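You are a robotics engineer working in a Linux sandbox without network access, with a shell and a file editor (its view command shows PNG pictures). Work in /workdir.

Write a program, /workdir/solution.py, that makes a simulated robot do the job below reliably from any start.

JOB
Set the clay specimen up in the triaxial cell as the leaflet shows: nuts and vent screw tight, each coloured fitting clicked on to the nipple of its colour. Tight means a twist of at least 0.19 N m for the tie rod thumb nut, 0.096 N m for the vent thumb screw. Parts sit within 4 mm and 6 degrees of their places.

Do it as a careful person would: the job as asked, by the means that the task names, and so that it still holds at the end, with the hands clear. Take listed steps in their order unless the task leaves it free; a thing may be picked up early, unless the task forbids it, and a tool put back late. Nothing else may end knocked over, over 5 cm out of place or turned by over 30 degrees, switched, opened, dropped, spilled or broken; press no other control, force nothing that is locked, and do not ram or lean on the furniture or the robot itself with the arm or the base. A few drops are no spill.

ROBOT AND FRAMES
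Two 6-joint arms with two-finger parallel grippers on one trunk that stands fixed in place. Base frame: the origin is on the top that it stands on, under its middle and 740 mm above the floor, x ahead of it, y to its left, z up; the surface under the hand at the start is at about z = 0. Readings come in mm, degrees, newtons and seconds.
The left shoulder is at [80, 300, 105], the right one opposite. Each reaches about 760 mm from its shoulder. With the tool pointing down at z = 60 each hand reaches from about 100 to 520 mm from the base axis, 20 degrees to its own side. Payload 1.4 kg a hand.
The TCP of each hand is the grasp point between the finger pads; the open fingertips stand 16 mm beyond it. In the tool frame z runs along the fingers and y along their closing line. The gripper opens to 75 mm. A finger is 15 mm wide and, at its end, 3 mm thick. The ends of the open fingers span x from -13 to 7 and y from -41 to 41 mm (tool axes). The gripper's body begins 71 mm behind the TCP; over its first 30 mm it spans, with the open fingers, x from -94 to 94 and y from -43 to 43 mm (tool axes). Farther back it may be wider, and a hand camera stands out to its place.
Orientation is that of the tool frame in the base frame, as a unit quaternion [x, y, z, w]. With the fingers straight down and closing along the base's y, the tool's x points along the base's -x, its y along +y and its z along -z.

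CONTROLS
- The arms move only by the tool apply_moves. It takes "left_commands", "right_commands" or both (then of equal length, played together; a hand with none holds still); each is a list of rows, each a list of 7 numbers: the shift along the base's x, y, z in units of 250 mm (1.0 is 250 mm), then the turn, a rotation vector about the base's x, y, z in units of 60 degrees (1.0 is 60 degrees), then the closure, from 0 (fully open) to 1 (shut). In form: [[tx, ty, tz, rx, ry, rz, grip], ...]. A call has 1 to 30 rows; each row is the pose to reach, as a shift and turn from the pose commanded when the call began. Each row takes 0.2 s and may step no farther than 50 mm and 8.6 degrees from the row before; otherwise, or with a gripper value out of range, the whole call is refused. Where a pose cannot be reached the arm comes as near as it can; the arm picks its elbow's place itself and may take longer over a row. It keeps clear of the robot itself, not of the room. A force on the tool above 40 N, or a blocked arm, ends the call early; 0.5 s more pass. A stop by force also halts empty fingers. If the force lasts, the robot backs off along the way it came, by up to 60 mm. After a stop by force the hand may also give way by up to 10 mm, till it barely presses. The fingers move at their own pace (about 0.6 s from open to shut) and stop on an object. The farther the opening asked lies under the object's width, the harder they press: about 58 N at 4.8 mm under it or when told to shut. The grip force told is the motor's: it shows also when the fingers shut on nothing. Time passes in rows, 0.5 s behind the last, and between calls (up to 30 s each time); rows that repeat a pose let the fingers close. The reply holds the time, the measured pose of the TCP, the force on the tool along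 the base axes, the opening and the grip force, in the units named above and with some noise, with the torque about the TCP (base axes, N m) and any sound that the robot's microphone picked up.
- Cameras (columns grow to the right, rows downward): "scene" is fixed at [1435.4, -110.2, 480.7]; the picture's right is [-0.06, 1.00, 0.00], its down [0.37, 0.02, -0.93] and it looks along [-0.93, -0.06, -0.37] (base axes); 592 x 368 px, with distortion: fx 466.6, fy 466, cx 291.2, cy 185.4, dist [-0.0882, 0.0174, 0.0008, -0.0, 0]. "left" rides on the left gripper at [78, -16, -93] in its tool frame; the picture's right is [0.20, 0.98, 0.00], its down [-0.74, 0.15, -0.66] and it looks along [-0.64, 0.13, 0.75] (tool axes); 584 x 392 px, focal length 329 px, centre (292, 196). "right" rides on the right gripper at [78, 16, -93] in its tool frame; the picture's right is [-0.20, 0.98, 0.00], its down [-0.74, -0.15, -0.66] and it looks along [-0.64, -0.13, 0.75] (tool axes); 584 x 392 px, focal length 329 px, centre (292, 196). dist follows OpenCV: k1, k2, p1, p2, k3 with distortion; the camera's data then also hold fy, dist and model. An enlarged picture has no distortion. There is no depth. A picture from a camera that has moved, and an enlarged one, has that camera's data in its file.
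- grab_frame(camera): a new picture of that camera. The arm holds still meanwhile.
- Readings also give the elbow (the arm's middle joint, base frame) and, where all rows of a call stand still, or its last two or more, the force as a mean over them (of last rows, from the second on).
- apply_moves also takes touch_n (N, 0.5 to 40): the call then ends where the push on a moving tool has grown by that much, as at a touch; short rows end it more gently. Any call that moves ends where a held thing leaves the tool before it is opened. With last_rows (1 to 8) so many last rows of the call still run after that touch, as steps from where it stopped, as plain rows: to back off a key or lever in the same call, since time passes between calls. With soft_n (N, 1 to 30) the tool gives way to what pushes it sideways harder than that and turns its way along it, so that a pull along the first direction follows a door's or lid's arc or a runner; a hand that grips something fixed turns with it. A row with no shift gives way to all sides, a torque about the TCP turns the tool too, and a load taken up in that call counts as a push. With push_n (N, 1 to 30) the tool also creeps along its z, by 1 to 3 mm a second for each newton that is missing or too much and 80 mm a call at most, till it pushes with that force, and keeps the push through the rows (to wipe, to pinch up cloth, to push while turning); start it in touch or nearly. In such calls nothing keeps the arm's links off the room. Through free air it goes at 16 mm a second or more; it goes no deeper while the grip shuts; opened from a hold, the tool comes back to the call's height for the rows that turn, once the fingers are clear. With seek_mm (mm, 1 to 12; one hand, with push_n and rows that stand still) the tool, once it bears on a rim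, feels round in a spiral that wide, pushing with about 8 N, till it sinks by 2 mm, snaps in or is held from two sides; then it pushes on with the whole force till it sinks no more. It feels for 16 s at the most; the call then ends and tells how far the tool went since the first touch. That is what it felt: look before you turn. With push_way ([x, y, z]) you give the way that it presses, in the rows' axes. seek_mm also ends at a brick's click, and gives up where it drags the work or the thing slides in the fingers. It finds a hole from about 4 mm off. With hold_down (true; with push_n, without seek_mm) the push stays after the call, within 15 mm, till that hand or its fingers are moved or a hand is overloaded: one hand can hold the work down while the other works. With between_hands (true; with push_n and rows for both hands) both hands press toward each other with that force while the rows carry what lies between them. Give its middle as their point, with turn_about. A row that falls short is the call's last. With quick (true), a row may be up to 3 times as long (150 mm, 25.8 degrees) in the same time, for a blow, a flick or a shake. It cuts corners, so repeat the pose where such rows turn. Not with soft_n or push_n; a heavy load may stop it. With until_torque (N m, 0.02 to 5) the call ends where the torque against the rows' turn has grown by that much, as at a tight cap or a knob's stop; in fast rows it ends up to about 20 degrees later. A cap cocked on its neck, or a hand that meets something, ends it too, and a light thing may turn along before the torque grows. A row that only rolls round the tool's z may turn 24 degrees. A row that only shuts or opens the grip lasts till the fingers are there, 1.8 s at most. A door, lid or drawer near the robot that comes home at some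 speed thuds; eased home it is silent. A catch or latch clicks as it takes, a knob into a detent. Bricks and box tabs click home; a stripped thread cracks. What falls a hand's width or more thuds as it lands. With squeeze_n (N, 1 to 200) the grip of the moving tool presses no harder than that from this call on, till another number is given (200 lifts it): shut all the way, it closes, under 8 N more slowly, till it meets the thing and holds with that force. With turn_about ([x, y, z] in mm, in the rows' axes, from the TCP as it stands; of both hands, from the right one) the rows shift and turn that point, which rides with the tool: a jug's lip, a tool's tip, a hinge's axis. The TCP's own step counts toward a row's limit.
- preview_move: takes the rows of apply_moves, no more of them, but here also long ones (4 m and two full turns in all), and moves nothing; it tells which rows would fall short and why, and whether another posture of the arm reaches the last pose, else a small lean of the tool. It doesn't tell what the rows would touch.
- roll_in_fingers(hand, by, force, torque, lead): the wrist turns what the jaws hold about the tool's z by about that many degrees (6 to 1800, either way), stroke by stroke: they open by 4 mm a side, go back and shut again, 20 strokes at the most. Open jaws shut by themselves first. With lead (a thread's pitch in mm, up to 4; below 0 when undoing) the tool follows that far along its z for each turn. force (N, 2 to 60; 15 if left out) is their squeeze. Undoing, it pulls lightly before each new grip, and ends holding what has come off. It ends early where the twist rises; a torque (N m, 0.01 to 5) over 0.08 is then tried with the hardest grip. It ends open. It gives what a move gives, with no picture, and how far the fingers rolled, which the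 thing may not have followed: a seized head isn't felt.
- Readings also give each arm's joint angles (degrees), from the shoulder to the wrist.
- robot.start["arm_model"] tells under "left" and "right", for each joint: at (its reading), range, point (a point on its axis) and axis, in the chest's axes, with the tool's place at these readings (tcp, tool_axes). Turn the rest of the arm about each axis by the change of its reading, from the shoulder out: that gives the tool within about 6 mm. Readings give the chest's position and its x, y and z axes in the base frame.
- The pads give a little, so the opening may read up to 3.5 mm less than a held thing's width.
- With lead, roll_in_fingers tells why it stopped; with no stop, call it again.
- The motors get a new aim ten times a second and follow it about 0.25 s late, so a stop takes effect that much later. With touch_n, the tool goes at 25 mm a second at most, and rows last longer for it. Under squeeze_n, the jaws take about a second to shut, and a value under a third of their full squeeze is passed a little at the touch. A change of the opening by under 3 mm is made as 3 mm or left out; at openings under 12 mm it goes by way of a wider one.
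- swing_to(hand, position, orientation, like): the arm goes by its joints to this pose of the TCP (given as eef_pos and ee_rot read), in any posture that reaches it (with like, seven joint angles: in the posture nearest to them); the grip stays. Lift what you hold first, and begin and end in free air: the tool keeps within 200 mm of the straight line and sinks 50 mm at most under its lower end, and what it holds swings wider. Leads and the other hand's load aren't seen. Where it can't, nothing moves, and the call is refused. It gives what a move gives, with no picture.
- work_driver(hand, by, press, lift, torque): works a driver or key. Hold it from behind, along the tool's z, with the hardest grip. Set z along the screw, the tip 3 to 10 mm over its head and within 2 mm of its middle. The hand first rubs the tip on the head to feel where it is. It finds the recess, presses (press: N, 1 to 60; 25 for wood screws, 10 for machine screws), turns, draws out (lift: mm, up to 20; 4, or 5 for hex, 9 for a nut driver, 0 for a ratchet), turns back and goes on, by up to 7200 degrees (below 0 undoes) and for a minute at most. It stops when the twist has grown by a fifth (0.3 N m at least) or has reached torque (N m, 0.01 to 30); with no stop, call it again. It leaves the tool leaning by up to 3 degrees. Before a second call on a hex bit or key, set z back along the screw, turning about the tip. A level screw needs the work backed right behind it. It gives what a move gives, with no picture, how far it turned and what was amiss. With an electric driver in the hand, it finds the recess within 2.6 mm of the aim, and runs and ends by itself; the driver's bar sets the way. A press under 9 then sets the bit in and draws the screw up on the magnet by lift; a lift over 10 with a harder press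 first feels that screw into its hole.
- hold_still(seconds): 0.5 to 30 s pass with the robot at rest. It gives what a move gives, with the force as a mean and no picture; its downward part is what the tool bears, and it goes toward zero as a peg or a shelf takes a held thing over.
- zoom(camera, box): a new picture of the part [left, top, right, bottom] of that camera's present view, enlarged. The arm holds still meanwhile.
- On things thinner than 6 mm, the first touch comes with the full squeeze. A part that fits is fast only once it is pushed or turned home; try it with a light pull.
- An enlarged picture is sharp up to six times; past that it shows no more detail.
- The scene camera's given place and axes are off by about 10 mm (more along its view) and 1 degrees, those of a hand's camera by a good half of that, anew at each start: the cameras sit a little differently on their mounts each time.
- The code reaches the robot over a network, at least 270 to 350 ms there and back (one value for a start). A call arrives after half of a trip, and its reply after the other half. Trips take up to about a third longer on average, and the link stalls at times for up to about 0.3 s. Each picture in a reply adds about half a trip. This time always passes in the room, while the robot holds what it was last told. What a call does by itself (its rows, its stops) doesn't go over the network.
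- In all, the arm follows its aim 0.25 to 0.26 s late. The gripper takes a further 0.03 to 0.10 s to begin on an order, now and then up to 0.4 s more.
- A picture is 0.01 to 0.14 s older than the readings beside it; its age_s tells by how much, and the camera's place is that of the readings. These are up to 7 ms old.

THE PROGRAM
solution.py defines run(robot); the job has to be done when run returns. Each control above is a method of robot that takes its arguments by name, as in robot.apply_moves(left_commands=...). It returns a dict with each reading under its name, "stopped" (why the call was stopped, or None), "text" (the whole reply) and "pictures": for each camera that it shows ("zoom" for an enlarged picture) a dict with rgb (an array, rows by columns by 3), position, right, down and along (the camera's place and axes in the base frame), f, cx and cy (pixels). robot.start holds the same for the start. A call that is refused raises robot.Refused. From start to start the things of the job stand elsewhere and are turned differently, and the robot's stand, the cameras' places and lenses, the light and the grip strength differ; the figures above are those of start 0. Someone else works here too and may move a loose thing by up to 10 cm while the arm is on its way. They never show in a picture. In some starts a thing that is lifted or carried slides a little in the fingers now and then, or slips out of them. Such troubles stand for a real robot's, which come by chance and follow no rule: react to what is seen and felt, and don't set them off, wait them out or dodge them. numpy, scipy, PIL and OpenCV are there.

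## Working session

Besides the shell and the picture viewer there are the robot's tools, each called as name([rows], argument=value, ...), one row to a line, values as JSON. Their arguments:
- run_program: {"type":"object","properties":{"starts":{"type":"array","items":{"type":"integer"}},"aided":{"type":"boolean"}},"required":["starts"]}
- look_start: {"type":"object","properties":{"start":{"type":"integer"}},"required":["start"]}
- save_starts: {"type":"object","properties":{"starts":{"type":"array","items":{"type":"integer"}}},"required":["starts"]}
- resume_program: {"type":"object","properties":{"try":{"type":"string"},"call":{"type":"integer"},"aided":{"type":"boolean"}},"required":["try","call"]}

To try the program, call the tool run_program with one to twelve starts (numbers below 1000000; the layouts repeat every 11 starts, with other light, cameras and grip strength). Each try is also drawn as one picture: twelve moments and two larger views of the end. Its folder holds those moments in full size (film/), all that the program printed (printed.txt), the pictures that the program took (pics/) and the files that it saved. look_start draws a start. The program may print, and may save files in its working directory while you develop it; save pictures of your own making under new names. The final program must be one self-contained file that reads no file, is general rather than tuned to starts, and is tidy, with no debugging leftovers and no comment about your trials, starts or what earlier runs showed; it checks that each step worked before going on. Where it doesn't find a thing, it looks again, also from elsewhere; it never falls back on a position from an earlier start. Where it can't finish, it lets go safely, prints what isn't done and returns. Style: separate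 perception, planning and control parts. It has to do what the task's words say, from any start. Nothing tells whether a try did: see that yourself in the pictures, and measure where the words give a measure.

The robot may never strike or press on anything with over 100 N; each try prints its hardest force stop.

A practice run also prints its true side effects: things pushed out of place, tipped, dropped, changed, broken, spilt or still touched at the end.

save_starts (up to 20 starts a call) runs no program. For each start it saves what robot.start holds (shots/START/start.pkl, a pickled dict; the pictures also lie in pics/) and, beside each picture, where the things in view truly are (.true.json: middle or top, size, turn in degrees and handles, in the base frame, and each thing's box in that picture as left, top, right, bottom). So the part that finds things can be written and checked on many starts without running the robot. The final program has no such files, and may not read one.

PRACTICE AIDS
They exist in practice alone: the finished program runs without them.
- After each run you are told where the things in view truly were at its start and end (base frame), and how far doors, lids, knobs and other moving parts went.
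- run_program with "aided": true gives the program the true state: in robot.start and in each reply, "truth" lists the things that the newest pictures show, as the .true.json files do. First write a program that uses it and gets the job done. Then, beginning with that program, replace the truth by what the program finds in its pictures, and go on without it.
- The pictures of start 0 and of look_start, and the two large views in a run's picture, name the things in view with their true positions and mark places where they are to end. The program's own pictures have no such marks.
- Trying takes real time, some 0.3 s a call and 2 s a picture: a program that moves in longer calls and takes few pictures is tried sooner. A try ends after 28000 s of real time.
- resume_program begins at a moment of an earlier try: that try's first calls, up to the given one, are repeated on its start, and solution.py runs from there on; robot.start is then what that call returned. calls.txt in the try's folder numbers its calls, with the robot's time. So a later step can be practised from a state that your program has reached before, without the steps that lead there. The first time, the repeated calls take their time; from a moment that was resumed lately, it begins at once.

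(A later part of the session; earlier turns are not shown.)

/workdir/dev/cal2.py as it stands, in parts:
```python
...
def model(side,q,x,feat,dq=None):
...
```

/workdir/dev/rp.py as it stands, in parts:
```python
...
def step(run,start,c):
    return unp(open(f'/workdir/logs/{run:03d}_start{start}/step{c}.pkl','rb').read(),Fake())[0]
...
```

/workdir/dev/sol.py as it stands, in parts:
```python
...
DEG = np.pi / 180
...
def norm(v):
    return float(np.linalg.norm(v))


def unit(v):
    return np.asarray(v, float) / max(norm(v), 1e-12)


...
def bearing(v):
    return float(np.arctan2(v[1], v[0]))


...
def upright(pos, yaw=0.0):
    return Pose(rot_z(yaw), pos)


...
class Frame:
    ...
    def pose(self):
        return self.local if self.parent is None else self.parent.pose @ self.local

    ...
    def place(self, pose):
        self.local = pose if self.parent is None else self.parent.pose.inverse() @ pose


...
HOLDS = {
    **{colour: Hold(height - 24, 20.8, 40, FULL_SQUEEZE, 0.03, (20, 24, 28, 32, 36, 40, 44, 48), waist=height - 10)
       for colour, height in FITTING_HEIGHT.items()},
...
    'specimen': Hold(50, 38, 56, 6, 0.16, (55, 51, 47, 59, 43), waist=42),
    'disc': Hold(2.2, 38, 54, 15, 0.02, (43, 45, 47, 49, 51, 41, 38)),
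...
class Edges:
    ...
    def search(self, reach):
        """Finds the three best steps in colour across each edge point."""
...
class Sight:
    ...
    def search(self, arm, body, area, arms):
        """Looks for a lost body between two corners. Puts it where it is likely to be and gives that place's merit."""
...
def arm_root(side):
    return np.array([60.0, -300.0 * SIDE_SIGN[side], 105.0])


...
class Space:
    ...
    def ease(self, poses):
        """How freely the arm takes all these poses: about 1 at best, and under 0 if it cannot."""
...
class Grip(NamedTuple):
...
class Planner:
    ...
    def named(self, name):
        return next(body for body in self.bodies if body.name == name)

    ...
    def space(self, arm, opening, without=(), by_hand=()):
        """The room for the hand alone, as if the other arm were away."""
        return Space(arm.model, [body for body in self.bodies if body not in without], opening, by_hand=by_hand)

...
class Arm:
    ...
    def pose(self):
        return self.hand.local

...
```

```bash
cd /workdir; cat src/g_tasks.py
```

```text
# =====================================================================================
# Planning: grips, places and viewpoints (azimuths and tilts in degrees)
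# =====================================================================================
CORNER = np.array([6.2, 0.0, 15.4])  # of the pads, in the tool's frame: the lowest point of a tilted hand
PAD_MIDDLE = np.array([0.0, 0.0, 10.0])
AZIMUTHS = np.arange(-180, 180, 6.0)
STROKE = 114.0


def tool_at(point, azimuth, tilt):
    """The tool's pose with the pads' corner at a point."""
    return Pose(aim(azimuth, tilt), point) @ Pose(None, -CORNER)


def ahead(tool):
    """The level direction in which the fingers point."""
    return unit(np.cross(tool.rot[:, 1], UP))


def raised(tool, back, up):
    return tool.shifted(UP * up - back * ahead(tool))


def best_spots(spots, merit, count):
    """The spots of the most merit that lie well apart."""
    for _ in range(count):
        spot = spots[merit.argmax()]
        merit = np.where(np.linalg.norm(spots - spot, axis=1) < 50, -np.inf, merit)
        yield spot


class Grip(NamedTuple):
    """One way of gripping a body. `side` says where on a rim, or which way the hand rolls about a lying part."""
    body: Body
    azimuth: float
    tilt: float
    side: int = 0

    @property
    def askew(self):
        """The angle by which a lying part is turned as the fingers shut on it."""
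        lies = self.body.tipped and self.body.pose.lean < 150 * DEG
        return wrap(self.azimuth - bearing(self.body.pose.axis) / DEG, 180) * lies

    @property
    def opening(self):
        return min(HOLDS[self.body.name].opening + 0.55 * abs(self.askew), FULL_OPENING)

    @property
    def point(self):
        hold = HOLDS[self.body.name]
        if self.body.tipped:
            waist = self.body.pose(hold.waist * UP)
            return waist + max(self.body.footprint[2] + 10 - waist[2], 0) * UP
        return self.body.pose(hold.at) + hold.low * UP + self.side * hold.off * heading((self.azimuth + 90) * DEG)

    @property
    def squared(self):
        """The body's pose between the shut fingers."""
        return self.body.pose.turned(self.askew * DEG * UP, self.point)

    @property
    def held(self):
        return self.tool().inverse() @ self.squared

    def tool(self, share=0.0):
        """The tool's pose at the grip, or this share of the way out to where it looks from.

        A glass rim is looked at from higher up, as it is taken for a line of the room when it is seen edge on.
        """
        shape = self.body.shape
        if self.body.tipped:
            roll = self.side * (self.point[2] - self.body.footprint[2] - 6.5) / (self.opening / 2 + 3)
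            rot = rot_of(roll * heading(self.azimuth * DEG)) @ aim(self.azimuth, self.tilt)
            return Pose(rot, self.point + 45 * share * UP) @ Pose(None, -PAD_MIDDLE)
        clear = max(32 if shape.opaque else 58, shape.bounds[1][2] - HOLDS[self.body.name].low + 16)
        return raised(tool_at(self.point, self.azimuth, self.tilt), 15 * share, clear * share)


class Seat(Frame):
    """Where a part's foot is to go.

    `way` lists points (back, up) of its way in. A `keyed` part has to be turned as the seat is.
    `gate` is the direction from the seat's x axis in which the hand has to come in between the rods.
    """

    def __init__(self, local, parent=None, way=((0, 0), (0, 30)), keyed=False, gate=None):
        super().__init__(local, parent)
        self.way, self.keyed, self.gate = way, keyed, gate

    def azimuths(self, held):
        if self.keyed:
            return [(self.pose.yaw + bearing(held.inverse().rot[:, 1])) / DEG - 90]
        return AZIMUTHS if self.gate is None else [self.pose.yaw / DEG + self.gate]

    def tool(self, held, azimuth, back=0.0, up=0.0):
        """The tool's pose that has the part upright on its way to the seat."""
        choices, hand = self.azimuths(held), held.inverse()
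        azimuth = choices[0] if len(choices) == 1 else azimuth
        return raised(upright(self.pose.pos, (azimuth + 90) * DEG - bearing(hand.rot[:, 1])) @ hand, back, up)

    def landing(self, pose):
        """Where a part comes to rest that is let go in this pose."""
        return upright((*pose.pos[:2], self.pose.pos[2]), pose.yaw)


class Bed(Seat):
    """Where a part is to be laid on its side."""

    def __init__(self, local):
        super().__init__(local, keyed=True)

    def tool(self, held, azimuth, back=0.0, up=0.0):
        hand = held.inverse()
        poses = [self.pose @ upright((0, 0, 0), side * DEG - bearing(hand.rot[:, 1])) @ hand for side in (90, -90)]
        return min(poses, key=lambda pose: pose.axis[2]).shifted(up * UP)

    def landing(self, pose):
        return self.pose


class BadHold(Trouble):
    """The load has to be put down and gripped anew."""


class Planner:
    """Chooses how the arms go about a step. It moves nothing."""

    def __init__(self, bodies, arms):
        self.bodies, self.arms = bodies, arms
        self.table, self.parked = None, []

    def named(self, name):
        return next(body for body in self.bodies if body.name == name)

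    def other(self, arm):
        return next(other for other in self.arms if other is not arm)

    def mark_table(self):
        """The table reaches at least as far as the arms and the things that stand on it."""
        points = np.vstack([*(body.pose(body.shape.skin) for body in self.bodies if not body.strayed),
                            *(arm_root(arm.side) * (1, 1, 0) for arm in self.arms)])
        self.table = ConvexHull(points[points[:, 2] < 10, :2]).equations

    def inland(self, points):
        return -(points[..., :2] @ self.table[:, :2].T + self.table[:, 2]).max(axis=-1)

    def clearance(self, points, without):
        return np.min([body.shape.distance(body.pose.inverse()(points)) for body in self.bodies if body not in without],
                      axis=0)

    def space(self, arm, opening, without=(), by_hand=()):
        """The room for the hand alone, as if the other arm were away."""
        return Space(arm.model, [body for body in self.bodies if body not in without], opening, by_hand=by_hand)

    def surroundings(self, arm, more=(), by_load=()):
        """The room for the arm as it is, with its load."""
        things = [body for body in self.bodies if arm.load not in body.chain()]
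        return Space(arm.model, [*things, *more], arm.opening, arm.load and (arm.load.shape, arm.held), (), by_load)

    def route(self, arm, goal, margin):
        """A way to a posture, past the other arm, or None."""
        space = self.surroundings(arm, [self.other(arm).palm, *self.other(arm).links])
        if space.gap(goal, 30) < self.surroundings(arm).gap(goal, 30):
            return None
        return space.route(arm.posture, goal, margin) or space.route(arm.posture, goal, margin / 2)

    def seat_space(self, arm, body, seat):
        without = [body] + (seat.parent.family(self.bodies) if seat.gate is not None else [])
        return self.space(arm, HOLDS[body.name].width + 10, without, [None, seat.parent])

    @staticmethod
    def way_in(space, seat, held):
        """The ease and the azimuth of the best way to a seat."""
        return max((space.ease(seat.tool(held, azimuth, *point) for point in seat.way), azimuth)
                   for azimuth in seat.azimuths(held))

    def azimuth(self, arm, seat):
        ease, azimuth = self.way_in(self.seat_space(arm, arm.load, seat), seat, arm.held)
        if ease < 0 and len(seat.azimuths(arm.held)) > 1:
            raise BadHold(f'the {arm.load.name} cannot go to its seat as it is held')
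        return azimuth

    @staticmethod
    def possible_grips(body, anyhow):
        """Lists of grips that hold a body alike.

        A part on its side is gripped with the camera on top, so that it is held as if it had stood.
        `anyhow` allows grips that serve only to put a part down elsewhere.
        """
        hold, along, lean = HOLDS[body.name], bearing(body.pose.axis) / DEG, body.pose.lean / DEG
        if not body.tipped:
            return [[Grip(body, azimuth, tilt, side) for azimuth in AZIMUTHS]
                    for tilt in hold.tilts + (25, 10) * anyhow for side in ((1, -1) if hold.off else (0,))]
        if not anyhow:
            return [[Grip(body, along, tilt - lean)] for tilt in (42, 46, 50, 52, 54, 56, 58)]
        if lean > 150:
            return [[Grip(body, azimuth, tilt) for azimuth in AZIMUTHS[::3]] for tilt in (44, 47, 50, -32, -35)]
        return [[Grip(body, along + turn + askew, tilt, side) for turn, askew in grid((0, 180), (-skew, skew)) for side in sides]
                for skew, sides in ((0, (0,)), (17, (-1, 0, 1)), (34, (-1, 0, 1))) for tilt in (0, 15, -15, 30, -30, 42)]

    def grips(self, arm, body, anyhow=False):
        """Lists of like grips that the arm can take on a body, with their ease, which is less if the view is barred."""
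        hold = HOLDS[body.name]

        def rate(grip):
            ease = space.ease(map(grip.tool, (0, 1))) * (1 - abs(grip.askew) / 80)
            eye, lift = arm.camera.local.pos, hold.lift * UP
            if ease > 0:
                gap = space.sight_gap(grip.tool()(eye) + lift, grip.point + lift, 10)
                ease *= max(space.sight_gap(grip.tool(1)(eye), grip.point, gap) / 10, 0.15)
            return ease, grip

        for grips in self.possible_grips(body, anyhow):
            space = self.space(arm, grips[0].opening, by_hand=[None, body, body.parent])
            yield sorted((pair for pair in map(rate, grips) if pair[0] > 0), key=lambda pair: -pair[0])

    def grip(self, arm, body, seats, anyhow=False):
        """The ease, the grip and the seat with which a body is best brought to one of the seats."""
        best, spaces = (0.0, None, None), [self.seat_space(arm, body, seat) for seat in seats]
        for rated in self.grips(arm, body, anyhow):
            for rank, (seat, space) in enumerate(zip(seats, spaces)):
                for taking, grip in rated if seat.keyed else rated[:1]:
                    if taking * 0.9 ** rank > best[0]:
                        giving = self.way_in(space, seat, grip.held)[0]
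                        ease = min(taking, giving) * (0.9 + 0.1 * max(taking, giving)) * 0.9 ** rank
                        best = max(best, (ease, grip, seat), key=lambda choice: choice[0])
            if best[0] > 0.72:
                break
        return best

    def parking(self, arm, body, count=6):
        if body.name == 'pad':
            return [Seat(Pose(None, (x, 56, PLATE_TOP)), self.named('base')) for x in (58, -58)]
        return self.free_spots(arm, body, count)

    def off_lanes(self, arm, body, spots):
        """How far a body that stood on each spot would be from the arm's ways to the other things."""
        radius, _, height = body.shape.bounds[1]
        root, base, rest = arm_root(arm.side) * (1, 1, 0), self.named('base').pose, self.named('rest').pose
        pulled = rest.shifted(130 * unit(root - rest.pos))
        goals = [base.pos, base(70 * heading(30 * DEG))]
        if body.name != 'head':
            goals += [*pulled([(90, 0, 0), (-90, 0, 0)]), *rest([(70, 0, 0), (0, 0, 0)]),
                      *(other.pose.pos for other in map(self.named, ('head', 'specimen', 'chamber'))
                        if other is not body and (other.name != 'chamber' or other in self.parked))]
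        lanes = np.vstack([np.linspace(goal, goal + unit(root - goal) * min(150 + 3 * height, norm(root - goal)), 25)
                           for goal in np.multiply(goals, (1, 1, 0))])
        return np.linalg.norm(spots[:, None] - lanes, axis=2).min(axis=1) - radius

    def free_spots(self, arm, body, count):
        """Free places on the table, the one that is least in the arm's way first."""
        spots, radius = grid(np.arange(150, 750, 15), np.arange(-500, 400, 15), 0), body.shape.bounds[1][0]
        reach = np.linalg.norm(spots - arm_root(arm.side) * (1, 1, 0), axis=1)
        merit = (np.minimum(self.clearance(spots + 4 * UP, [body]) - radius, 50) * 2
                 + np.minimum(self.off_lanes(arm, body, spots), 80) * 2
                 - np.abs(reach - 490) / 4 - np.linalg.norm(spots - body.pose.pos, axis=1) / 30)
        merit[self.inland(spots) < radius - 10] = -np.inf
        return [Seat(upright(spot)) for spot in best_spots(spots, merit, count)]

    def stopovers(self, arm, body, seat):
        """Places on the table in which a keyed body is turned well for its seat, the best first."""
        start, rated = body.pose, []
        for spot in self.parking(arm, body, 3):
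            for yaw in np.arange(-90, 61, 15):
                body.place(upright(spot.pose.pos, seat.pose.yaw + yaw * DEG))
                rated.append((self.grip(arm, body, [seat])[0], Seat(body.pose, keyed=True)))
        body.place(start)
        return [stop for ease, stop in sorted(rated, key=lambda pair: -pair[0]) if ease > 0.3]

    def handy_places(self, arm, body):
        """Free places on the table from which the arm picks a strayed part up well, the best first.

        Those where it can only be gripped from above, to be turned, come last. One that stands on its
        head is laid down a little short of level, as the hand cannot tilt farther there.
        """
        if not body.tipped:
            return self.free_spots(arm, body, 6)
        start, rated, root = body.pose, [], arm_root(arm.side) * (1, 1, 0)
        spots = grid(np.arange(150, 560, 15), np.arange(-450, 451, 15), 0)
        merit = (np.minimum(self.clearance(spots + 4 * UP, [body]), 85) + np.minimum(self.inland(spots), 25) * 1.5
                 - np.maximum(np.abs(np.linalg.norm(spots - root, axis=1) - 350) - 60, 0)
                 - np.maximum(SIDE_SIGN[arm.side] * spots[:, 1], 0))
        for spot in best_spots(spots, merit, 10):
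            for turn in range(-170, 180, 20):
                place = upright(spot, bearing(spot - root) + turn * DEG)
                body.place(place @ resting(body.shape, LEANS[body.name][0]))
                bed = Bed(place @ resting(body.shape, 100) if start.lean > 150 * DEG else body.pose)
                from_above = next(self.grips(arm, body, True)) if turn % 40 == 10 else []
                rated.append((self.reach(arm, body) + 0.05 * sum(ease for ease, _ in from_above[:1]), bed))
        body.place(start)
        return [bed for ease, bed in sorted(rated, key=lambda pair: -pair[0])[:60] if ease > 0.02]

    def reach(self, arm, body):
        """The ease of the best grip on a body."""
        return max((rated[0][0] for rated in self.grips(arm, body) if rated), default=0.0)

    def hook(self, arm, rest):
        """The tool's poses that put the held ram behind the rest and swing its near end in, and where that ends."""
        start, pad = rest.pose, self.named('pad')
        swung = [start.turned(turn * DEG * UP, start((-75, 0, 0))) for turn in range(0, 43, 3)]
        for count in range(3, len(swung) - 1):
            rest.place(swung[count])
            if self.reach(arm, pad) > 0.45:
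                break
        rest.place(start)

        def tool(point, azimuth, lean):
            foot = point + np.sin(lean * DEG) * (6 * UP + 6 * heading(azimuth * DEG)) - UP
            return Seat(upright(foot)).tool(arm.held, azimuth).turned(lean * DEG * heading((azimuth - 90) * DEG), foot)

        space, behind = self.surroundings(arm, by_load=[None, rest]), start((86, -45, 0))
        ways = grid(bearing(behind - arm_root(arm.side)) / DEG + np.arange(-12, 28, 3), np.arange(0, 37, 3))
        ease, *way = max((space.ease([tool(behind, *way)]) * (1 - way[1] / 100), *way) for way in ways)
        if ease < 0:
            raise Trouble('the disc rest is too far off')
        return [tool(behind, *way)] + [tool(pose((86, -36, 0)), *way) for pose in swung[:count + 2]], swung[count]

    def slide(self, arm, rest, goals, worth=lambda: 1.0):
        """The grip and the goal for sliding the rest to one of the goals, the earlier the better.

        `worth` rates a goal while the rest stands there.
        """
        start, family, post = rest.pose, rest.family(self.bodies), Pose(None, HOLDS['rest'].at)
        grips = sorted((pair for rated in self.grips(arm, rest) for pair in rated), key=lambda pair: -pair[0])
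        space, best = self.space(arm, HOLDS['rest'].width, family, [None]), (0.0, None, None)
        for rank, goal in enumerate(goals):
            keen = 1 - 0.5 * rank / len(goals)
            if not grips or best[0] > 0.75 * grips[0][0] * keen:
                break
            path = [between(start @ post, goal @ post, share) @ post.inverse() for share in (1, 0.5, 0.25, 0.75)]
            if self.clearance(np.vstack([pose(rest.shape.skin) for pose in path]), family).min() < 12:
                continue
            rest.place(goal)
            keen *= worth()
            rest.place(start)
            for taking, grip in grips:
                if taking * keen > best[0] * 1.05:
                    ease = min(taking, space.ease(pose @ grip.held.inverse() for pose in path)) * keen
                    best = max(best, (ease, grip, goal), key=lambda choice: choice[0])
        return best

    def slide_in(self, arm, rest):
        """A slide of the rest that brings all that it carries into easy reach."""
        root, loads = arm_root(arm.side) * (1, 1, 0), rest.family(self.bodies)[1:]
        way = unit(rest.pose.pos - root)
        reach = max(far for far in range(450, 760, 5)
                    if arm.model.room(arm.model.solve(tool_at(root + far * way + 17 * UP, bearing(way) / DEG, 49))) > 8)
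        post, ends = rest.pose(HOLDS['rest'].at), np.array([(90, 0, 0), (-90, 0, 0)])
        goals = [rest.pose.turned(UP * turn * DEG, post).shifted((x, y, 0))
                 for x, y, turn in grid(np.arange(-210, 1, 15), np.arange(-120, 121, 20), np.arange(-48, 49, 12))]
        goals = [goal for goal in goals if self.inland(goal(ends)).min() > 10
                 and max(norm((goal(load.local.pos) - root)[:2]) for load in loads) < reach]
        goals.sort(key=lambda goal: np.linalg.norm(goal(ends) - rest.pose(ends), axis=1).sum())

        def worth():
            space = self.space(arm, HOLDS['disc'].opening, by_hand=[None, rest, *loads])
            return min(max(space.ease(map(Grip(load, bearing(way) / DEG + turn, tilt).tool, (0, 1)))
                           for turn, tilt in grid(np.arange(-45, 46, 15), (43, 46, 49))) for load in loads)

        return self.slide(arm, rest, goals, worth)

    def slide_back(self, arm, rest, home):
        """A slide of the rest to where it stood, or as near to that as the arm gets."""
        inward, post = unit((arm_root(arm.side) - home.pos) * (1, 1, 0)), home(HOLDS['rest'].at)
        goals = [home.turned(UP * turn * DEG, post).shifted(short * inward)
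                 for short, turn in grid(np.arange(0, 46, 5), (0, 8, -8, 16))]
        goals = sorted((goal for goal in goals if apart(goal, home)[0] < 40), key=lambda goal: np.dot(apart(goal, home), (1, 1)))
        return self.slide(arm, rest, goals)

    def arc(self, arm, body):
        """The tilt and the two azimuths between which the hand has room to turn a screw."""
        hold, best = HOLDS[body.name], (0.0, None)
        space, corner = self.space(arm, hold.width + 12, [body]), body.pose.pos + hold.low * UP
        for tilt in range(46, 25, -4):
            eases = [space.ease(tool_at(corner - drop * UP, azimuth, tilt) for drop in (7, -2, -30)) for azimuth in AZIMUTHS]
            for steps in range(5, int(STROKE / 6) + 1):
                least = np.min([np.roll(eases, -k) for k in range(steps + 1)], axis=0)
                merit, first = steps * min(least.max(), 0.25), AZIMUTHS[least.argmax()]
                best = max(best, (merit + 0.1 * least.max(), (tilt, first, first + 6 * steps)), key=lambda choice: choice[0])
        return best[1]

    def free_turn(self, arm, pose, axis):
        """Angles through which the hand can turn its load clockwise from a pose."""
        space, turns = self.space(arm, arm.opening, [arm.load]), [0.0]
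        while turns[-1] > -90 and space.ease(
                raised(pose.turned((turns[-1] - 6) * DEG * UP, axis), 0, up) for up in (0, 32)) > 0.1:
            turns.append(turns[-1] - 6)
        return turns

    def viewpoints(self, arm, point, turns, distances, rolls=(0,)):
        """Postures, well clear of everything, from which the hand camera looks at a point."""
        space, mount = self.space(arm, FULL_OPENING), arm.camera.local
        for turn, distance, tilt, roll in grid(turns, distances, (0, 12, 24, 36, -14), rolls):
            rot = aim(bearing(point - arm_root(arm.side)) / DEG + turn, tilt) @ rot_z(roll * DEG)
            pose = Pose(rot, point - rot @ mount(distance * unit([0, -0.25, 1])))
            posture = arm.model.solve(pose)
            if arm.model.room(posture) > 12 and space.gap(posture, 45) > 40 and SIDE_SIGN[arm.side] * pose.pos[1] < 150:
                yield posture

    def tour(self, arm, last):
        """The arms, points, turns and reaches for a search that begins where a thing was last."""
        yield from ((arm, last, turn, reach) for turn, reach in ((0, 130), (50, 170), (-50, 170)))
        for looker in (arm, self.other(arm)):
            for far, way in ((380, 25), (380, 60), (380, -10), (560, 15)):
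                yield looker, arm_root(looker.side) + far * heading(SIDE_SIGN[looker.side] * way * DEG), 0, 400

    def calibration(self, arm, count=6):
        """The viewpoints of the base that tell the most about the arm's errors."""
        postures = list(self.viewpoints(arm, self.named('base').pose((0, -20, 50)), range(-50, 51, 25), (260, 340), (-35, 0, 35)))
        slopes = [arm.model.predict(posture, arm.model.factors(posture))[1] for posture in postures]
        covariance, chosen = arm.model.covariance, []
        while slopes and len(chosen) < count:
            doubts = [rows @ covariance @ rows.T + ArmModel.SCATTER for rows in slopes]
            best = int(np.argmax(np.linalg.det(doubts)))
            rows = slopes.pop(best)
            covariance = covariance - covariance @ rows.T @ np.linalg.solve(doubts[best], rows @ covariance)
            chosen.append(postures.pop(best))
        return chosen

    def side_view(self, arm, point):
        """A posture from which the hand camera sees a point across the other arm's way of looking."""
        space, mount, best = self.space(arm, FULL_OPENING), arm.camera.local, (-np.inf, None)
        for side, height, turn, tilt in grid(np.arange(75, 131, 10), (-40, 0, 40), (0, 15, 30), np.arange(26, 57, 6)):
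            rot = aim(side + 180 + turn, tilt)
            tool = Pose(rot, point + 340 * heading(side * DEG) + height * UP - rot @ mount.pos)
            across, down, along = (tool @ mount).inverse()(point)
            posture = arm.model.solve(tool)
            merit = min(arm.model.room(posture), 12) / 6 - abs(side - 95) / 30 - abs(across / along) + height / 200
            if merit > best[0] and -0.45 < down / along < -0.12 and arm.model.room(posture) > 4 and space.gap(posture, 40) > 30:
                best = (merit, posture)
        return best[1]

    def aside(self, arm):
        """A posture in which the arm is out of the way."""
        space, sign = self.space(arm, FULL_OPENING), -SIDE_SIGN[arm.side]
        postures = [arm.model.solve(Pose(aim(sign * turn, 35), arm_root(arm.side) + 290 * heading(sign * turn * DEG) + 190 * UP))
                    for turn in (45, 30, 15, 0)]
        return max(postures, key=lambda posture: space.gap(posture, 70))
```

```bash
cd /workdir; cat src/b_parts.py; cat dev/rp.py
```

```text
# =====================================================================================
# The parts. Each has its origin at the middle of its foot and z along its axis.
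# =====================================================================================
PLATE_TOP, SPIGOT_TOP, PEDESTAL_TOP, ROD_TOP = 22.0, 29.0, 38.0, 198.0
RODS = [58.0 * heading(a * DEG)[:2] for a in (90, 210, 330)]
NIPPLES = {'yellow': (52.0, -102.0), 'blue': (0.0, -102.0), 'red': (-52.0, -102.0)}
NIPPLE_FOOT, NIPPLE_TOP = 26.5, 39.5
VENT_HOLE = (0.0, -33.0)
HEAD_THICK, BOSS_TOP = 13.0, 35.0
CHAMBER_HEIGHT = 142.0
HEAD_TOP = PLATE_TOP + CHAMBER_HEIGHT + HEAD_THICK
NUT_SEAT = HEAD_TOP + 3
RAM_FOOT, BOSS_MOUTH = PEDESTAL_TOP + 108, HEAD_TOP - HEAD_THICK + BOSS_TOP
FITTING_HEIGHT = {'yellow': 50.0, 'blue': 34.0, 'red': 34.0}
FLAT_TOP = {'base': PLATE_TOP, 'tray': 8.0, 'rest': 8.0, 'head': HEAD_THICK}

# What the base and the two boards carry, and where.
CARRIED = {
    'base': [('rods', (0, 0, 0))],
    'rest': [('disc', (-70, 0, 16)), ('disc', (0, 0, 16)), ('pad', (70, 0, 16))],
    'tray': [*(('nut', (x, 0, 8)) for x in (-60, 0, 60)), *(('washer', (x, -70, 17.3)) for x in (-60, 0, 60)),
             ('ram', (120, 0, 8)), ('vent screw', (120, -70, 12.5))],
}

# Logarithms of red over green, blue over green and brightness, each less that of the table.
COLOURS = {
    'table': (0, 0, 0), 'glass': (-0.03, 0.06, -0.25), 'grey': (0.12, 0.09, 0.05), 'white': (0.14, 0.05, 0.35),
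    'steel': (0.12, 0.03, -0.1), 'dark': (0.11, 0.08, -0.85), 'wood': (0.3, -0.26, 0.03), 'brass': (0.28, -0.46, -0.48),
    'clay': (0.6, -0.18, -0.88), 'red': (1.05, -0.02, -0.7), 'blue': (-0.3, 0.52, -0.5),
    'yellow': (0.24, -1.08, -0.35), 'paper': (0.14, 0.04, 0.14),
}


def base_shape():
    """The cell's base, with its origin under the pedestal and the nipples towards -y."""
    shape = Shape().box((-79.7, -135.0, 0), (79.7, 79.7, PLATE_TOP))
    shape.drum(38.2, PLATE_TOP, SPIGOT_TOP - 2, rims=(True, False))
    shape.drum(18.8, SPIGOT_TOP, PEDESTAL_TOP - 0.3)
    for colour, at in NIPPLES.items():
        shape.rim(15.1, PLATE_TOP, at).drum(8.9, PLATE_TOP, NIPPLE_FOOT - 0.2, at)
        shape.drum(3.8, NIPPLE_FOOT, NIPPLE_TOP - 1.2, at, rims=(False, True))
        shape.paint(colour, ring(12.5, PLATE_TOP + 0.5, at, 6))
    shape.paint('grey', grid((-70, 70), (-70, 0, 70), PLATE_TOP + 0.5))
    return shape.paint('grey', grid((-26, 26), (-125, -70), PLATE_TOP + 0.5)).paint('blue', ring(32, SPIGOT_TOP))


def rods_shape():
    shape = Shape()
    for at in RODS:
        shape.drum(3.85, PLATE_TOP, ROD_TOP - 0.3, at, rims=(True, False))
    return shape


def head_shape():
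    shape = Shape(turns=True).drum(69.8, 0.2, HEAD_THICK - 0.2).drum(14.9, HEAD_THICK, BOSS_TOP - 0.3)
    shape.rim(6.1, BOSS_TOP).rim(3.1, HEAD_THICK, VENT_HOLE)
    for at in RODS:
        shape.rim(4.45, HEAD_THICK, at)
    shape.paint('blue', ring(62, HEAD_THICK, count=12)).paint('blue', ring(44, HEAD_THICK))
    return shape.paint('brass', column(24, 28))


def fitting_shape(colour):
    top = FITTING_HEIGHT[colour] - 1.4
    shape = Shape().drum(10.5, 0.2, 14.4).drum(10.5, 15.4, top)
    shape.drum(8.9, top, top + 1.4, rims=(False, True), outline=False)
    return shape.paint(colour, column(20, top - 2)).paint(colour, ring(8, top - 2, count=6) + ring(8, 19, count=6))


def chamber_shape():
    shape = Shape(opaque=False).drum(45.0, 0, CHAMBER_HEIGHT, bore=39.0).rim(39.0, 0).rim(39.0, CHAMBER_HEIGHT)
    return shape.paint('glass', ring(40, 0)).paint('glass', ring(40, 35)).paint('glass', ring(40, 75))


def tray_shape():
    """The board that carries the washers, nuts, ram and vent screw, with its origin amid the nuts."""
    shape = Shape().box((-88.0, -100.0, 0), (150.0, 30.0, 8.0))
    shape.drum(16.0, 8, 38, (120, 0)).drum(14.0, 8, 19.7, (120, -70))
    return shape.paint('wood', grid((-82, -30, 30, 90, 144), (-94, -35, 24), 8))


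def leaflet_shape():
    """The leaning board and the room over its foot, with its face towards -y."""
    corners = [(x, y, z) for x in (-210, 210) for y, z in ((-92, 0), (55, 265), (68, 265), (96, 0))]
    shape = Shape().block(corners)
    shape.lines = [(np.array(corners[a], float), np.array(corners[b], float))
                   for a, b in ((0, 1), (4, 5), (0, 4), (1, 5), (0, 3))]
    shape.paint('paper', [(x, -92 + 0.555 * z, z) for x in (-200, -70, 70, 200) for z in (8, 130, 255)])
    shape.paint('paper', grid(np.linspace(-200, 200, 6), -88, 8)).paint('paper', grid(-202, (-20, 30, 80), 0))
    return shape.paint('table', grid(np.linspace(-200, 200, 6), -112, 0)).paint('table', grid(-228, (-85, -30, 30, 85), 0))


def rest_shape():
    shape = Shape().box((-100, -30, 0), (100, 30, 8))
    for x in (-70, 0, 70):
        shape.drum(13.0, 8, 16, (x, 0), rims=(True, False))
    return shape.paint('wood', grid((-95, -35, 35, 95), (-24, 24), 8))


SHAPES = {
    'base': base_shape(),
    'rods': rods_shape(),
    'head': head_shape(),
    'chamber': chamber_shape(),
    'disc': Shape().drum(18.9, 0.1, 7.9).paint('grey', ring(14, 8)),
    'specimen': Shape().drum(18.9, 0.2, 75.8).paint('clay', ring(16, 3) + ring(16, 38) + ring(16, 76)),
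    'pad': Shape().drum(18.9, 0.2, 13.5).drum(10.7, 13.5, 15.8, rims=(False, True)).paint('white', ring(16, 13.5)),
    'washer': Shape().drum(10.8, 0.1, 2.9).rim(4.7, 3.0).paint('steel', ring(8, 3)),
    'nut': (Shape().drum(13.15, 6.1, 15.5).drum(8.0, 0.1, 6.1, rims=(True, False)).rim(4.4, 16.0)
            .paint('brass', ring(10, 15.5))),
    'ram': Shape().drum(6.0, 0, 76.0, rims=(False, False)).drum(11.0, 76.0, 89.8).paint('steel', column(45, 89)),
    'vent screw': (Shape().drum(6.0, 8.0, 34.0, rims=(False, False)).drum(10.85, 34.0, 44.8)
                   .paint('dark', ring(8, 44.8))),
    'rest': rest_shape(),
    'leaflet': leaflet_shape(),
    'trunk': Shape().drum(50, 0, 45).drum(24, 45, 900, rims=(False, False), outline=False),
    'arm foot': Shape().drum(95, 0, 5).drum(48, 0, 150).paint('dark', ring(48, 50)),
    'tray': tray_shape(),
    **{colour: fitting_shape(colour) for colour in NIPPLES},
}

# The angles in degrees between its axis and the vertical at which a part that has fallen may come to rest.
LEANS = {'specimen': (90,), 'pad': (90, 180), 'nut': (90, 180), 'ram': (86.2,), 'vent screw': (79.4, 180),
         **{colour: (90, 180) for colour in NIPPLES}}


def resting(shape, lean):
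    """A part's pose at such an angle, in an upright frame under its middle."""
    if not lean:
        return Pose()
    rot = rot_y(lean * DEG)
    lowest = min(z * rot[2, 2] - radius * rot[0, 2] for _, _, radius, *ends, _ in shape.drums for z in ends)
    return Pose(rot, (-rot[0, 2] * shape.middle[2], 0, -lowest))


class Hold(NamedTuple):
    """How a kind of part is gripped."""
    low: float        # height of the pads' lower corners over the part's foot
    width: float      # what lies between the pads
    opening: float
    squeeze: float    # newtons
    weight: float     # kilograms
    tilts: tuple      # of the tool from straight down, in degrees, the best first
    lift: float = 23.0
    off: float = 0.0  # from the part's axis to the grip, along the closing line
    at: tuple = (0.0, 0.0, 0.0)  # where that axis is
    depth: float = 0.0           # by which the part is in or on its holder at first
    waist: float = 0.0           # where along its axis it is gripped when it has tipped over


FULL_SQUEEZE = 200.0
HOLDS = {
    **{colour: Hold(height - 24, 20.8, 40, FULL_SQUEEZE, 0.03, (20, 24, 28, 32, 36, 40, 44, 48), waist=height - 10)
       for colour, height in FITTING_HEIGHT.items()},
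    'chamber': Hold(129, 9, 28, FULL_SQUEEZE, 0.27, (55, 59, 51), off=42),
    'specimen': Hold(50, 38, 56, 6, 0.16, (55, 51, 47, 59, 43), waist=42),
    'disc': Hold(2.2, 38, 54, 15, 0.02, (43, 45, 47, 49, 51, 41, 38)),
    'pad': Hold(6, 38, 54, 15, 0.03, (43, 46, 48, 50, 52, 40, 37), waist=12),
    'rest': Hold(9.5, 26, 44, 25, 0.0, (44, 47, 49, 51, 52, 40), 0, at=(70.0, 0.0, 0.0)),
    'head': Hold(16, 30, 50, FULL_SQUEEZE, 0.5, (48, 50, 45, 52, 42)),
    'washer': Hold(-3, 21.6, 36, 20, 0.0, (38, 34, 42), 27, depth=6),
    'nut': Hold(6.5, 26.3, 42, 20, 0.02, (42, 45, 38, 34, 48, 30), waist=13.5),
    'vent screw': Hold(35.5, 20.5, 40, 20, 0.02, (45, 41, 49, 37, 33), 28, depth=7.2, waist=42),
    'ram': Hold(78.5, 22, 40, 25, 0.1, (45, 49, 41, 53, 37), 50, depth=30, waist=85),
}


class Thread(NamedTuple):
    """How a nut or screw goes on. Heights are those of its foot over its seat."""
    mouth: float    # where it meets its counterpart
    start: float    # where the thread takes
    pitch: float
    tight: float    # newton metres that the job asks for
    squeeze: float  # newtons with which the fingers give that twist without slipping


THREADS = {'nut': Thread(ROD_TOP - NUT_SEAT, 7.0, 1.25, 0.19, FULL_SQUEEZE), 'vent screw': Thread(8.0, 5.8, 1.0, 0.096, 40)}
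TWIST_TO_SPARE = 0.08
"""offline replay of a logged look: job,res,views=replay(run,start,N)"""
import os; os.environ['OMP_NUM_THREADS']='1'
import sys,io; sys.path.insert(0,'/workdir/dev')
from tools import *
import sol
class Fake:
    class Refused(Exception): pass
    def __init__(s): s.q=[]
    def zoom(s,**k):
        n,p=s.q.pop(0)
        import glob
        fs=sorted(glob.glob(s.d+'/pics/*.png'),key=lambda f:int(os.path.basename(f).split('_')[0]))[3:]
        calls=[int(l.split()[0]) for l in open(s.d+'/calls.txt') if l.split()[-1] in('zoom','grab_frame')]
        if len(fs)!=len(calls): print('count mismatch',len(fs),len(calls))
        return {'pictures':{c:dict(d,rgb=cv2.imread(fs[calls.index(n)])[:,:,::-1].copy()) for c,d in p.items()}}
    grab_frame=zoom
def unp(b,R):
    class U(pickle.Unpickler):
        def persistent_load(s,i):
            if i[0]=='robot': return R
            if i[0]=='img': return np.zeros(i[1],np.uint8)
            return getattr(sol,i[0])[i[1]]
    return U(io.BytesIO(b)).load()
def load(run,start,N):
    R=Fake(); R.d=f'/workdir/runs/{run:03d}_start{start}'
    st,pics=pickle.load(open(f'/workdir/logs/{run:03d}_start{start}/{N}.pkl','rb')); R.q=list(pics)
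    J,(name,a,k)=unp(st,R); return J,name,a,k
def step(run,start,c):
    return unp(open(f'/workdir/logs/{run:03d}_start{start}/step{c}.pkl','rb').read(),Fake())[0]
LAST={}
_bf=Sight.best_fit
def bf(sights,free,*a):
    m=_bf(sights,free,*a); LAST.update(sights=sights,merit=m,free=free); return m
Sight.best_fit=staticmethod(bf)
def six(a,b): return f'{np.round(b.pos-a.pos,1)}{np.round(turn_of(b.rot@a.rot.T)/DEG,1)}'
def replay(run,start,N,show=True):
    J,name,a,k=load(run,start,N); arm=a[0]; h=arm.pose; g=arm.load and arm.held
    r=getattr(J.sight,name)(*a,**k)
    o=f'{start}#{N} {name} {LAST.get("merit",0):.2f} hand{six(h,arm.pose)}'
    if g: o+=f' grasp{np.round(arm.pose.rot@(arm.held.pos-g.pos),1)}{np.round(arm.pose.rot@turn_of(arm.held.rot@g.rot.T)/DEG,1)} net{np.round(turn_of(arm.held.rot@aim(0,0).T@aim(0,0))/DEG*0+arm.load.pose.lean,1)}'
    print(o)
    return J,[draw(v,b,J.sight.bodies) for v,b in LAST['sights']] if show else None
```

```bash
cd /workdir; for f in logs/06[3458]_start*/log.txt; do grep -E 'search#' $f | awk -v f=$(basename $(dirname $f)) '{print f, $0}' | python3 -c "
import sys,re
o=[]
for l in sys.stdin:
    m=re.search(r's ([a-z ]+)\[ *([-\d.]+) +([-\d.]+) +([-\d.]+) *\]',l)
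    if m and (float(m[2])**2+float(m[3])**2)>15**2: o.append(f'{m[1]}({m[2]},{m[3]})')
    n=l.split()[0]
if o: print(n,*o[:6])
"; done; cat src/e_kin.py | head -90; sed -n 1,90p src/g_plan.py
```

```text
063_start330 nut(38.1,16.2)
063_start334 nut(43.2,54.8)
063_start340 chamber(-13.,-14.9) chamber(6.7,-16.4) chamber(-14.7,4.1)
064_start341 nut(-24.1,-78.1)
064_start342 pad(-16.,7.6) vent screw(-48.8,23.8) vent screw(35.8,-17.5) vent screw(88.2,84.) vent screw(-187.9,96.3)
064_start344 red(-39.5,-68.1)
064_start346 washer(42.3,112.8) washer(-41.1,35.7) washer(40.8,-35.4) washer(-40.9,35.5) washer(41.,-35.6)
064_start348 blue(-3.6,57.1)
064_start349 washer(429.5,-369.8)
064_start350 nut(77.,-59.2)
065_start352 head(-21.4,2.4)
065_start360 red(-31.6,12.5) chamber(31.1,64.4)
065_start362 specimen(24.8,0.5)
068_start374 specimen(-71.8,-54.2) specimen(-33.4,66.8) specimen(-33.5,68.4) washer(-23.1,-7.3)
068_start376 blue(-36.6,-70.1)
068_start379 nut(16.5,-31.8) nut(93.2,-73.3)
068_start382 blue(59.1,32.1) specimen(28.7,57.9) chamber(-56.9,27.8) head(2.8,-51.4)
068_start384 head(24.,-47.4)


# =====================================================================================
# The arms' kinematics (joint angles in degrees, without the unused third reading)
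# =====================================================================================
SIDE_SIGN = {'left': -1, 'right': 1}
JOINT_LOW = np.array([-148.0, -88, 2, -88, 2, -118])
JOINT_HIGH = np.array([173.0, 118, 175, 88, 178, 118])
POINTING_DOWN = np.diag([-1.0, 1, -1])
UPPER_ARM, FOREARM, WRIST_DROP = 264.0, np.array([245.0, 0, 60]), 74.0
WRIST_TO_TCP = np.array([-44.0, 0, -166.25])


def arm_root(side):
    return np.array([60.0, -300.0 * SIDE_SIGN[side], 105.0])


def arm_chain(side, joints):
    """The tool's pose, and a point on and the direction of each joint's axis."""
    sign, q = SIDE_SIGN[side], np.asarray(joints) * DEG
    r1 = rot_z(sign * q[0])
    r2 = r1 @ rot_y(q[1])
    r3 = r2 @ rot_y(q[2] - np.pi / 2)
    r4 = r3 @ rot_y(q[3] - np.pi / 2)
    r5 = r4 @ rot_x(-sign * (q[4] - np.pi / 2))
    r6 = r5 @ rot_z(-sign * q[5])
    shoulder = arm_root(side) + 20 * r1[:, 0]
    elbow = shoulder + UPPER_ARM * r2[:, 2]
    bend = elbow + r3 @ FOREARM
    wrist = bend - WRIST_DROP * r4[:, 2]
    points = np.array([arm_root(side), shoulder, elbow, bend, wrist, wrist])
    axes = np.array([sign * UP, r1[:, 1], r1[:, 1], r1[:, 1], -sign * r4[:, 0], -sign * r5[:, 2]])
    return Pose(r6 @ POINTING_DOWN, wrist + r6 @ WRIST_TO_TCP), points, axes


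def tool_pose(side, joints):
    return arm_chain(side, joints)[0]


def levers(side, joints, point=(0, 0, 0)):
    """For each joint, its torque per newton at a point of the tool's frame and per newton metre."""
    tool, points, axes = arm_chain(side, joints)
    return np.c_[np.cross(axes, tool(point) - points) / 1000, axes]


def tool_slopes(side, joints, point=(0, 0, 0)):
    """How a point of the tool's frame shifts and the tool turns for a degree of each joint."""
    return levers(side, joints, point).T * np.repeat((1000, 1), 3)[:, None] * DEG


def solve_joints(side, pose):
    """The joint angles, elbow up, for a pose of the tool; None where it is too far."""
    sign, r6 = SIDE_SIGN[side], pose.rot @ POINTING_DOWN
    wrist = pose.pos - r6 @ WRIST_TO_TCP - arm_root(side)
    swing = bearing(wrist)
    rest = rot_z(-swing) @ r6
    pitch = np.arctan2(rest[0, 2], rest[2, 2])
    out = np.hypot(wrist[0], wrist[1]) - 20 + WRIST_DROP * np.sin(pitch)
    up = wrist[2] + WRIST_DROP * np.cos(pitch)
    fore = norm(FOREARM)
    cosine = (out ** 2 + up ** 2 - UPPER_ARM ** 2 - fore ** 2) / (2 * UPPER_ARM * fore)
    if abs(cosine) > 1:
        return None
    fold = np.arccos(cosine)
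    q2 = np.arctan2(out, up) - np.arctan2(fore * np.sin(fold), UPPER_ARM + fore * cosine)
    q3 = fold + np.arctan2(FOREARM[2], FOREARM[0])
    return np.array([sign * swing, q2, q3, wrap(pitch + np.pi - q2 - q3),
                     np.pi / 2 + sign * np.arcsin(np.clip(rest[1, 2], -1, 1)),
                     -sign * np.arctan2(rest[1, 0], rest[1, 1])]) / DEG


def joint_room(joints):
    return float(min((joints - JOINT_LOW).min(), (JOINT_HIGH - joints).min()))


def aim(azimuth, tilt):
    """The tool turned `tilt` degrees from straight down towards `azimuth`, closing line level.

    The camera is on the side away from the azimuth; a negative tilt brings it on top.
    """
    return rot_z(azimuth * DEG) @ rot_y(-tilt * DEG) @ POINTING_DOWN


def camera_mount(side):
    """The hand camera's nominal pose in the tool's frame."""
    s = SIDE_SIGN[side]
    along = unit([-0.6428, -0.1315 * s, 0.7547])
    right = unit([-0.2004 * s, 0.9797, 0])
    return Pose(np.c_[right, np.cross(along, right), along], (78.0, 16.0 * s, -93.0))


# =====================================================================================
# Planning: clearances and paths
# =====================================================================================
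FINGERS = {sign: finger_shape(sign) for sign in (1, -1)}
PALMS = {side: palm_shape(side) for side in SIDE_SIGN}
LINKS = [Shape().drum(55, -55, length + 55) for length in (UPPER_ARM, norm(FOREARM), WRIST_DROP)]
FULL_OPENING = 75.0
LINK_RADIUS, OWN_RADIUS = 39.0, 62.0
LATTICE = np.array([24.0, 24.0, 15.0])
NEIGHBOURS = grid(*[(-1, 0, 1)] * 3)


class Space:
    """The room that one arm has among the bodies, with a given opening and load.

    `load` is a shape and its pose in the tool's frame. The hand may touch the bodies in
    `by_hand` and the load those in `by_load` (None there stands for the table).
    """

    def __init__(self, model, bodies, opening, load=None, by_hand=(), by_load=()):
        self.model, self.by_hand, self.loaded = model, by_hand, bool(load)
        self.movers = [(FINGERS[sign], Pose(None, (0, sign * opening / 2, 0)), by_hand) for sign in FINGERS]
        self.movers.append((PALMS[model.side], Pose(), ()))
        if load:
            self.movers.append((*load, by_load))
        self.bodies = [(body, body.pose.inverse(), body.pose(body.shape.skin)) for body in bodies]
        self.tops = [skin[:, 2].max() for _, _, skin in self.bodies]
        self.middles = np.array([body.middle for body in bodies])
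        self.extents = np.array([body.shape.extent for body in bodies])

    def hand_gap(self, tool, limit):
        """How near the hand and its load come to anything, if it is nearer than the limit."""
        for shape, local, allowed in self.movers:
            pose = tool @ local
            points, back = pose(shape.skin), pose.inverse()
            if None not in allowed:
                limit = min(limit, points[:, 2].min())
            apart = np.linalg.norm(self.middles - pose(shape.middle), axis=1) - self.extents - shape.extent
            for i in np.flatnonzero(apart < limit):
                body, inverse, skin = self.bodies[i]
                if body not in allowed:
                    limit = min(body.shape.gap(inverse(points), limit), shape.gap(back(skin), limit))
        return limit

    def sight_gap(self, eye, point, limit):
        """How near a line of sight comes to anything that the hand may not touch."""
        line = np.linspace(eye, point + 22 * unit(eye - point), 14)
        near = np.linalg.norm(self.middles - line[7], axis=1) - self.extents < norm(eye - point) / 2 + limit
        for body, inverse, _ in (self.bodies[i] for i in np.flatnonzero(near)):
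            if body not in self.by_hand:
                limit = body.shape.gap(inverse(line), limit)
        return limit

    def gap(self, joints, limit):
        tool, (root, shoulder, elbow, bend, wrist, _), axes = self.model.chain(joints)
        knee = elbow + np.cross(bend - elbow, axes[2]) / 10
        ends = ((shoulder, elbow, 6), (elbow - 10 * axes[2], elbow + 10 * axes[2], 2), (knee, bend, 9),
                (bend, wrist, 3), (wrist, wrist + 50 * unit(np.cross(axes[2], bend - wrist)), 2))
        links = np.vstack([np.linspace(*end) for end in ends])
        near = min(limit + LINK_RADIUS, links[:, 2].min())
        lowest = links[:, 2].min()
        for (body, inverse, _), top in zip(self.bodies, self.tops):
            if top > lowest - near:
                near = body.shape.gap(inverse(links), near)
        near = min(near - LINK_RADIUS, (wrist - root) @ unit(shoulder - root) - OWN_RADIUS)
        if joints[2] > 110:
            own = np.vstack([np.linspace(root * (1, 1, 0), root, 4), np.linspace(shoulder, elbow, 9)])
            near = PALMS[self.model.side].gap(tool.inverse()(own), near + OWN_RADIUS) - OWN_RADIUS
        return self.hand_gap(tool, near)

    def ease(self, poses):
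        """How freely the arm takes all these poses: about 1 at best, and under 0 if it cannot."""
        room, gap, postures = 18.0, 16.0, []
        for pose in poses:
            postures.append(self.model.solve(pose))
            room = min(room, self.model.room(postures[-1]) - 1)
            if room < 0:
                return -1.0
        for joints in postures:
            gap = self.gap(joints, gap)
            if gap < 2:
                return -1.0
        room, gap = room / 18, (gap - 2) / 14
        twisted = max(abs(joints[4] - 90) / 250 + abs(joints[5]) / 500 for joints in postures)
        return min(room, gap) * (0.8 + 0.1 * (room + gap) - twisted)

    def sweep(self, a, b):
        """About how far any part of the hand moves between two postures."""
```

```bash
cd /workdir; cat > dev/t1.py <<'E'
from rp import *
J=step(68,384,702); arm=J.right; P=J.plan; head=P.named('head')
print(head.pose.pos, arm.model.elbow_limit)
root=arm_root('right')*(1,1,0); p0=head.pose; way=unit((p0.pos-root)*(1,1,0)); az=bearing(way)/DEG
for low in (16,20,23,26):
  sol.HOLDS['head']=sol.HOLDS['head']._replace(low=low)
  o=[]
  for tilt in (48,50,52,54,56,58,60):
    best=0
    for r in range(560,720,5):
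        head.place(upright(root+way*r,p0.yaw))
        sp=P.space(arm,50,by_hand=[None,head])
        g=Grip(head,az,tilt)
        if sp.ease(map(g.tool,(0,1)))>0: best=r
    o.append((tilt,best))
  print(low,o)
print(norm((p0.pos-root)[:2]))
E
cd dev; timeout 300 python3 t1.py; sed -n 1,134p ../src/f_hand.py | grep -n "room" -A8 | head -40
```

```text
[ 687.68 -422.11   -0.  ] 61.621755833233806
16 [(48, 595), (50, 600), (52, 600), (54, 605), (56, 0), (58, 0), (60, 0)]
20 [(48, 595), (50, 600), (52, 605), (54, 610), (56, 610), (58, 0), (60, 0)]
23 [(48, 595), (50, 600), (52, 605), (54, 610), (56, 610), (58, 615), (60, 0)]
26 [(48, 595), (50, 605), (52, 605), (54, 610), (56, 615), (58, 615), (60, 0)]
639.4437464126439
130:    def room(self, true):
131-        """How many degrees a posture is from the joints' stops and from a straight elbow."""
132-        if true is None:
133-            return -90.0
134:        return min(joint_room(true), joint_room(true - self.zeros), true[2] - self.elbow_limit)
```

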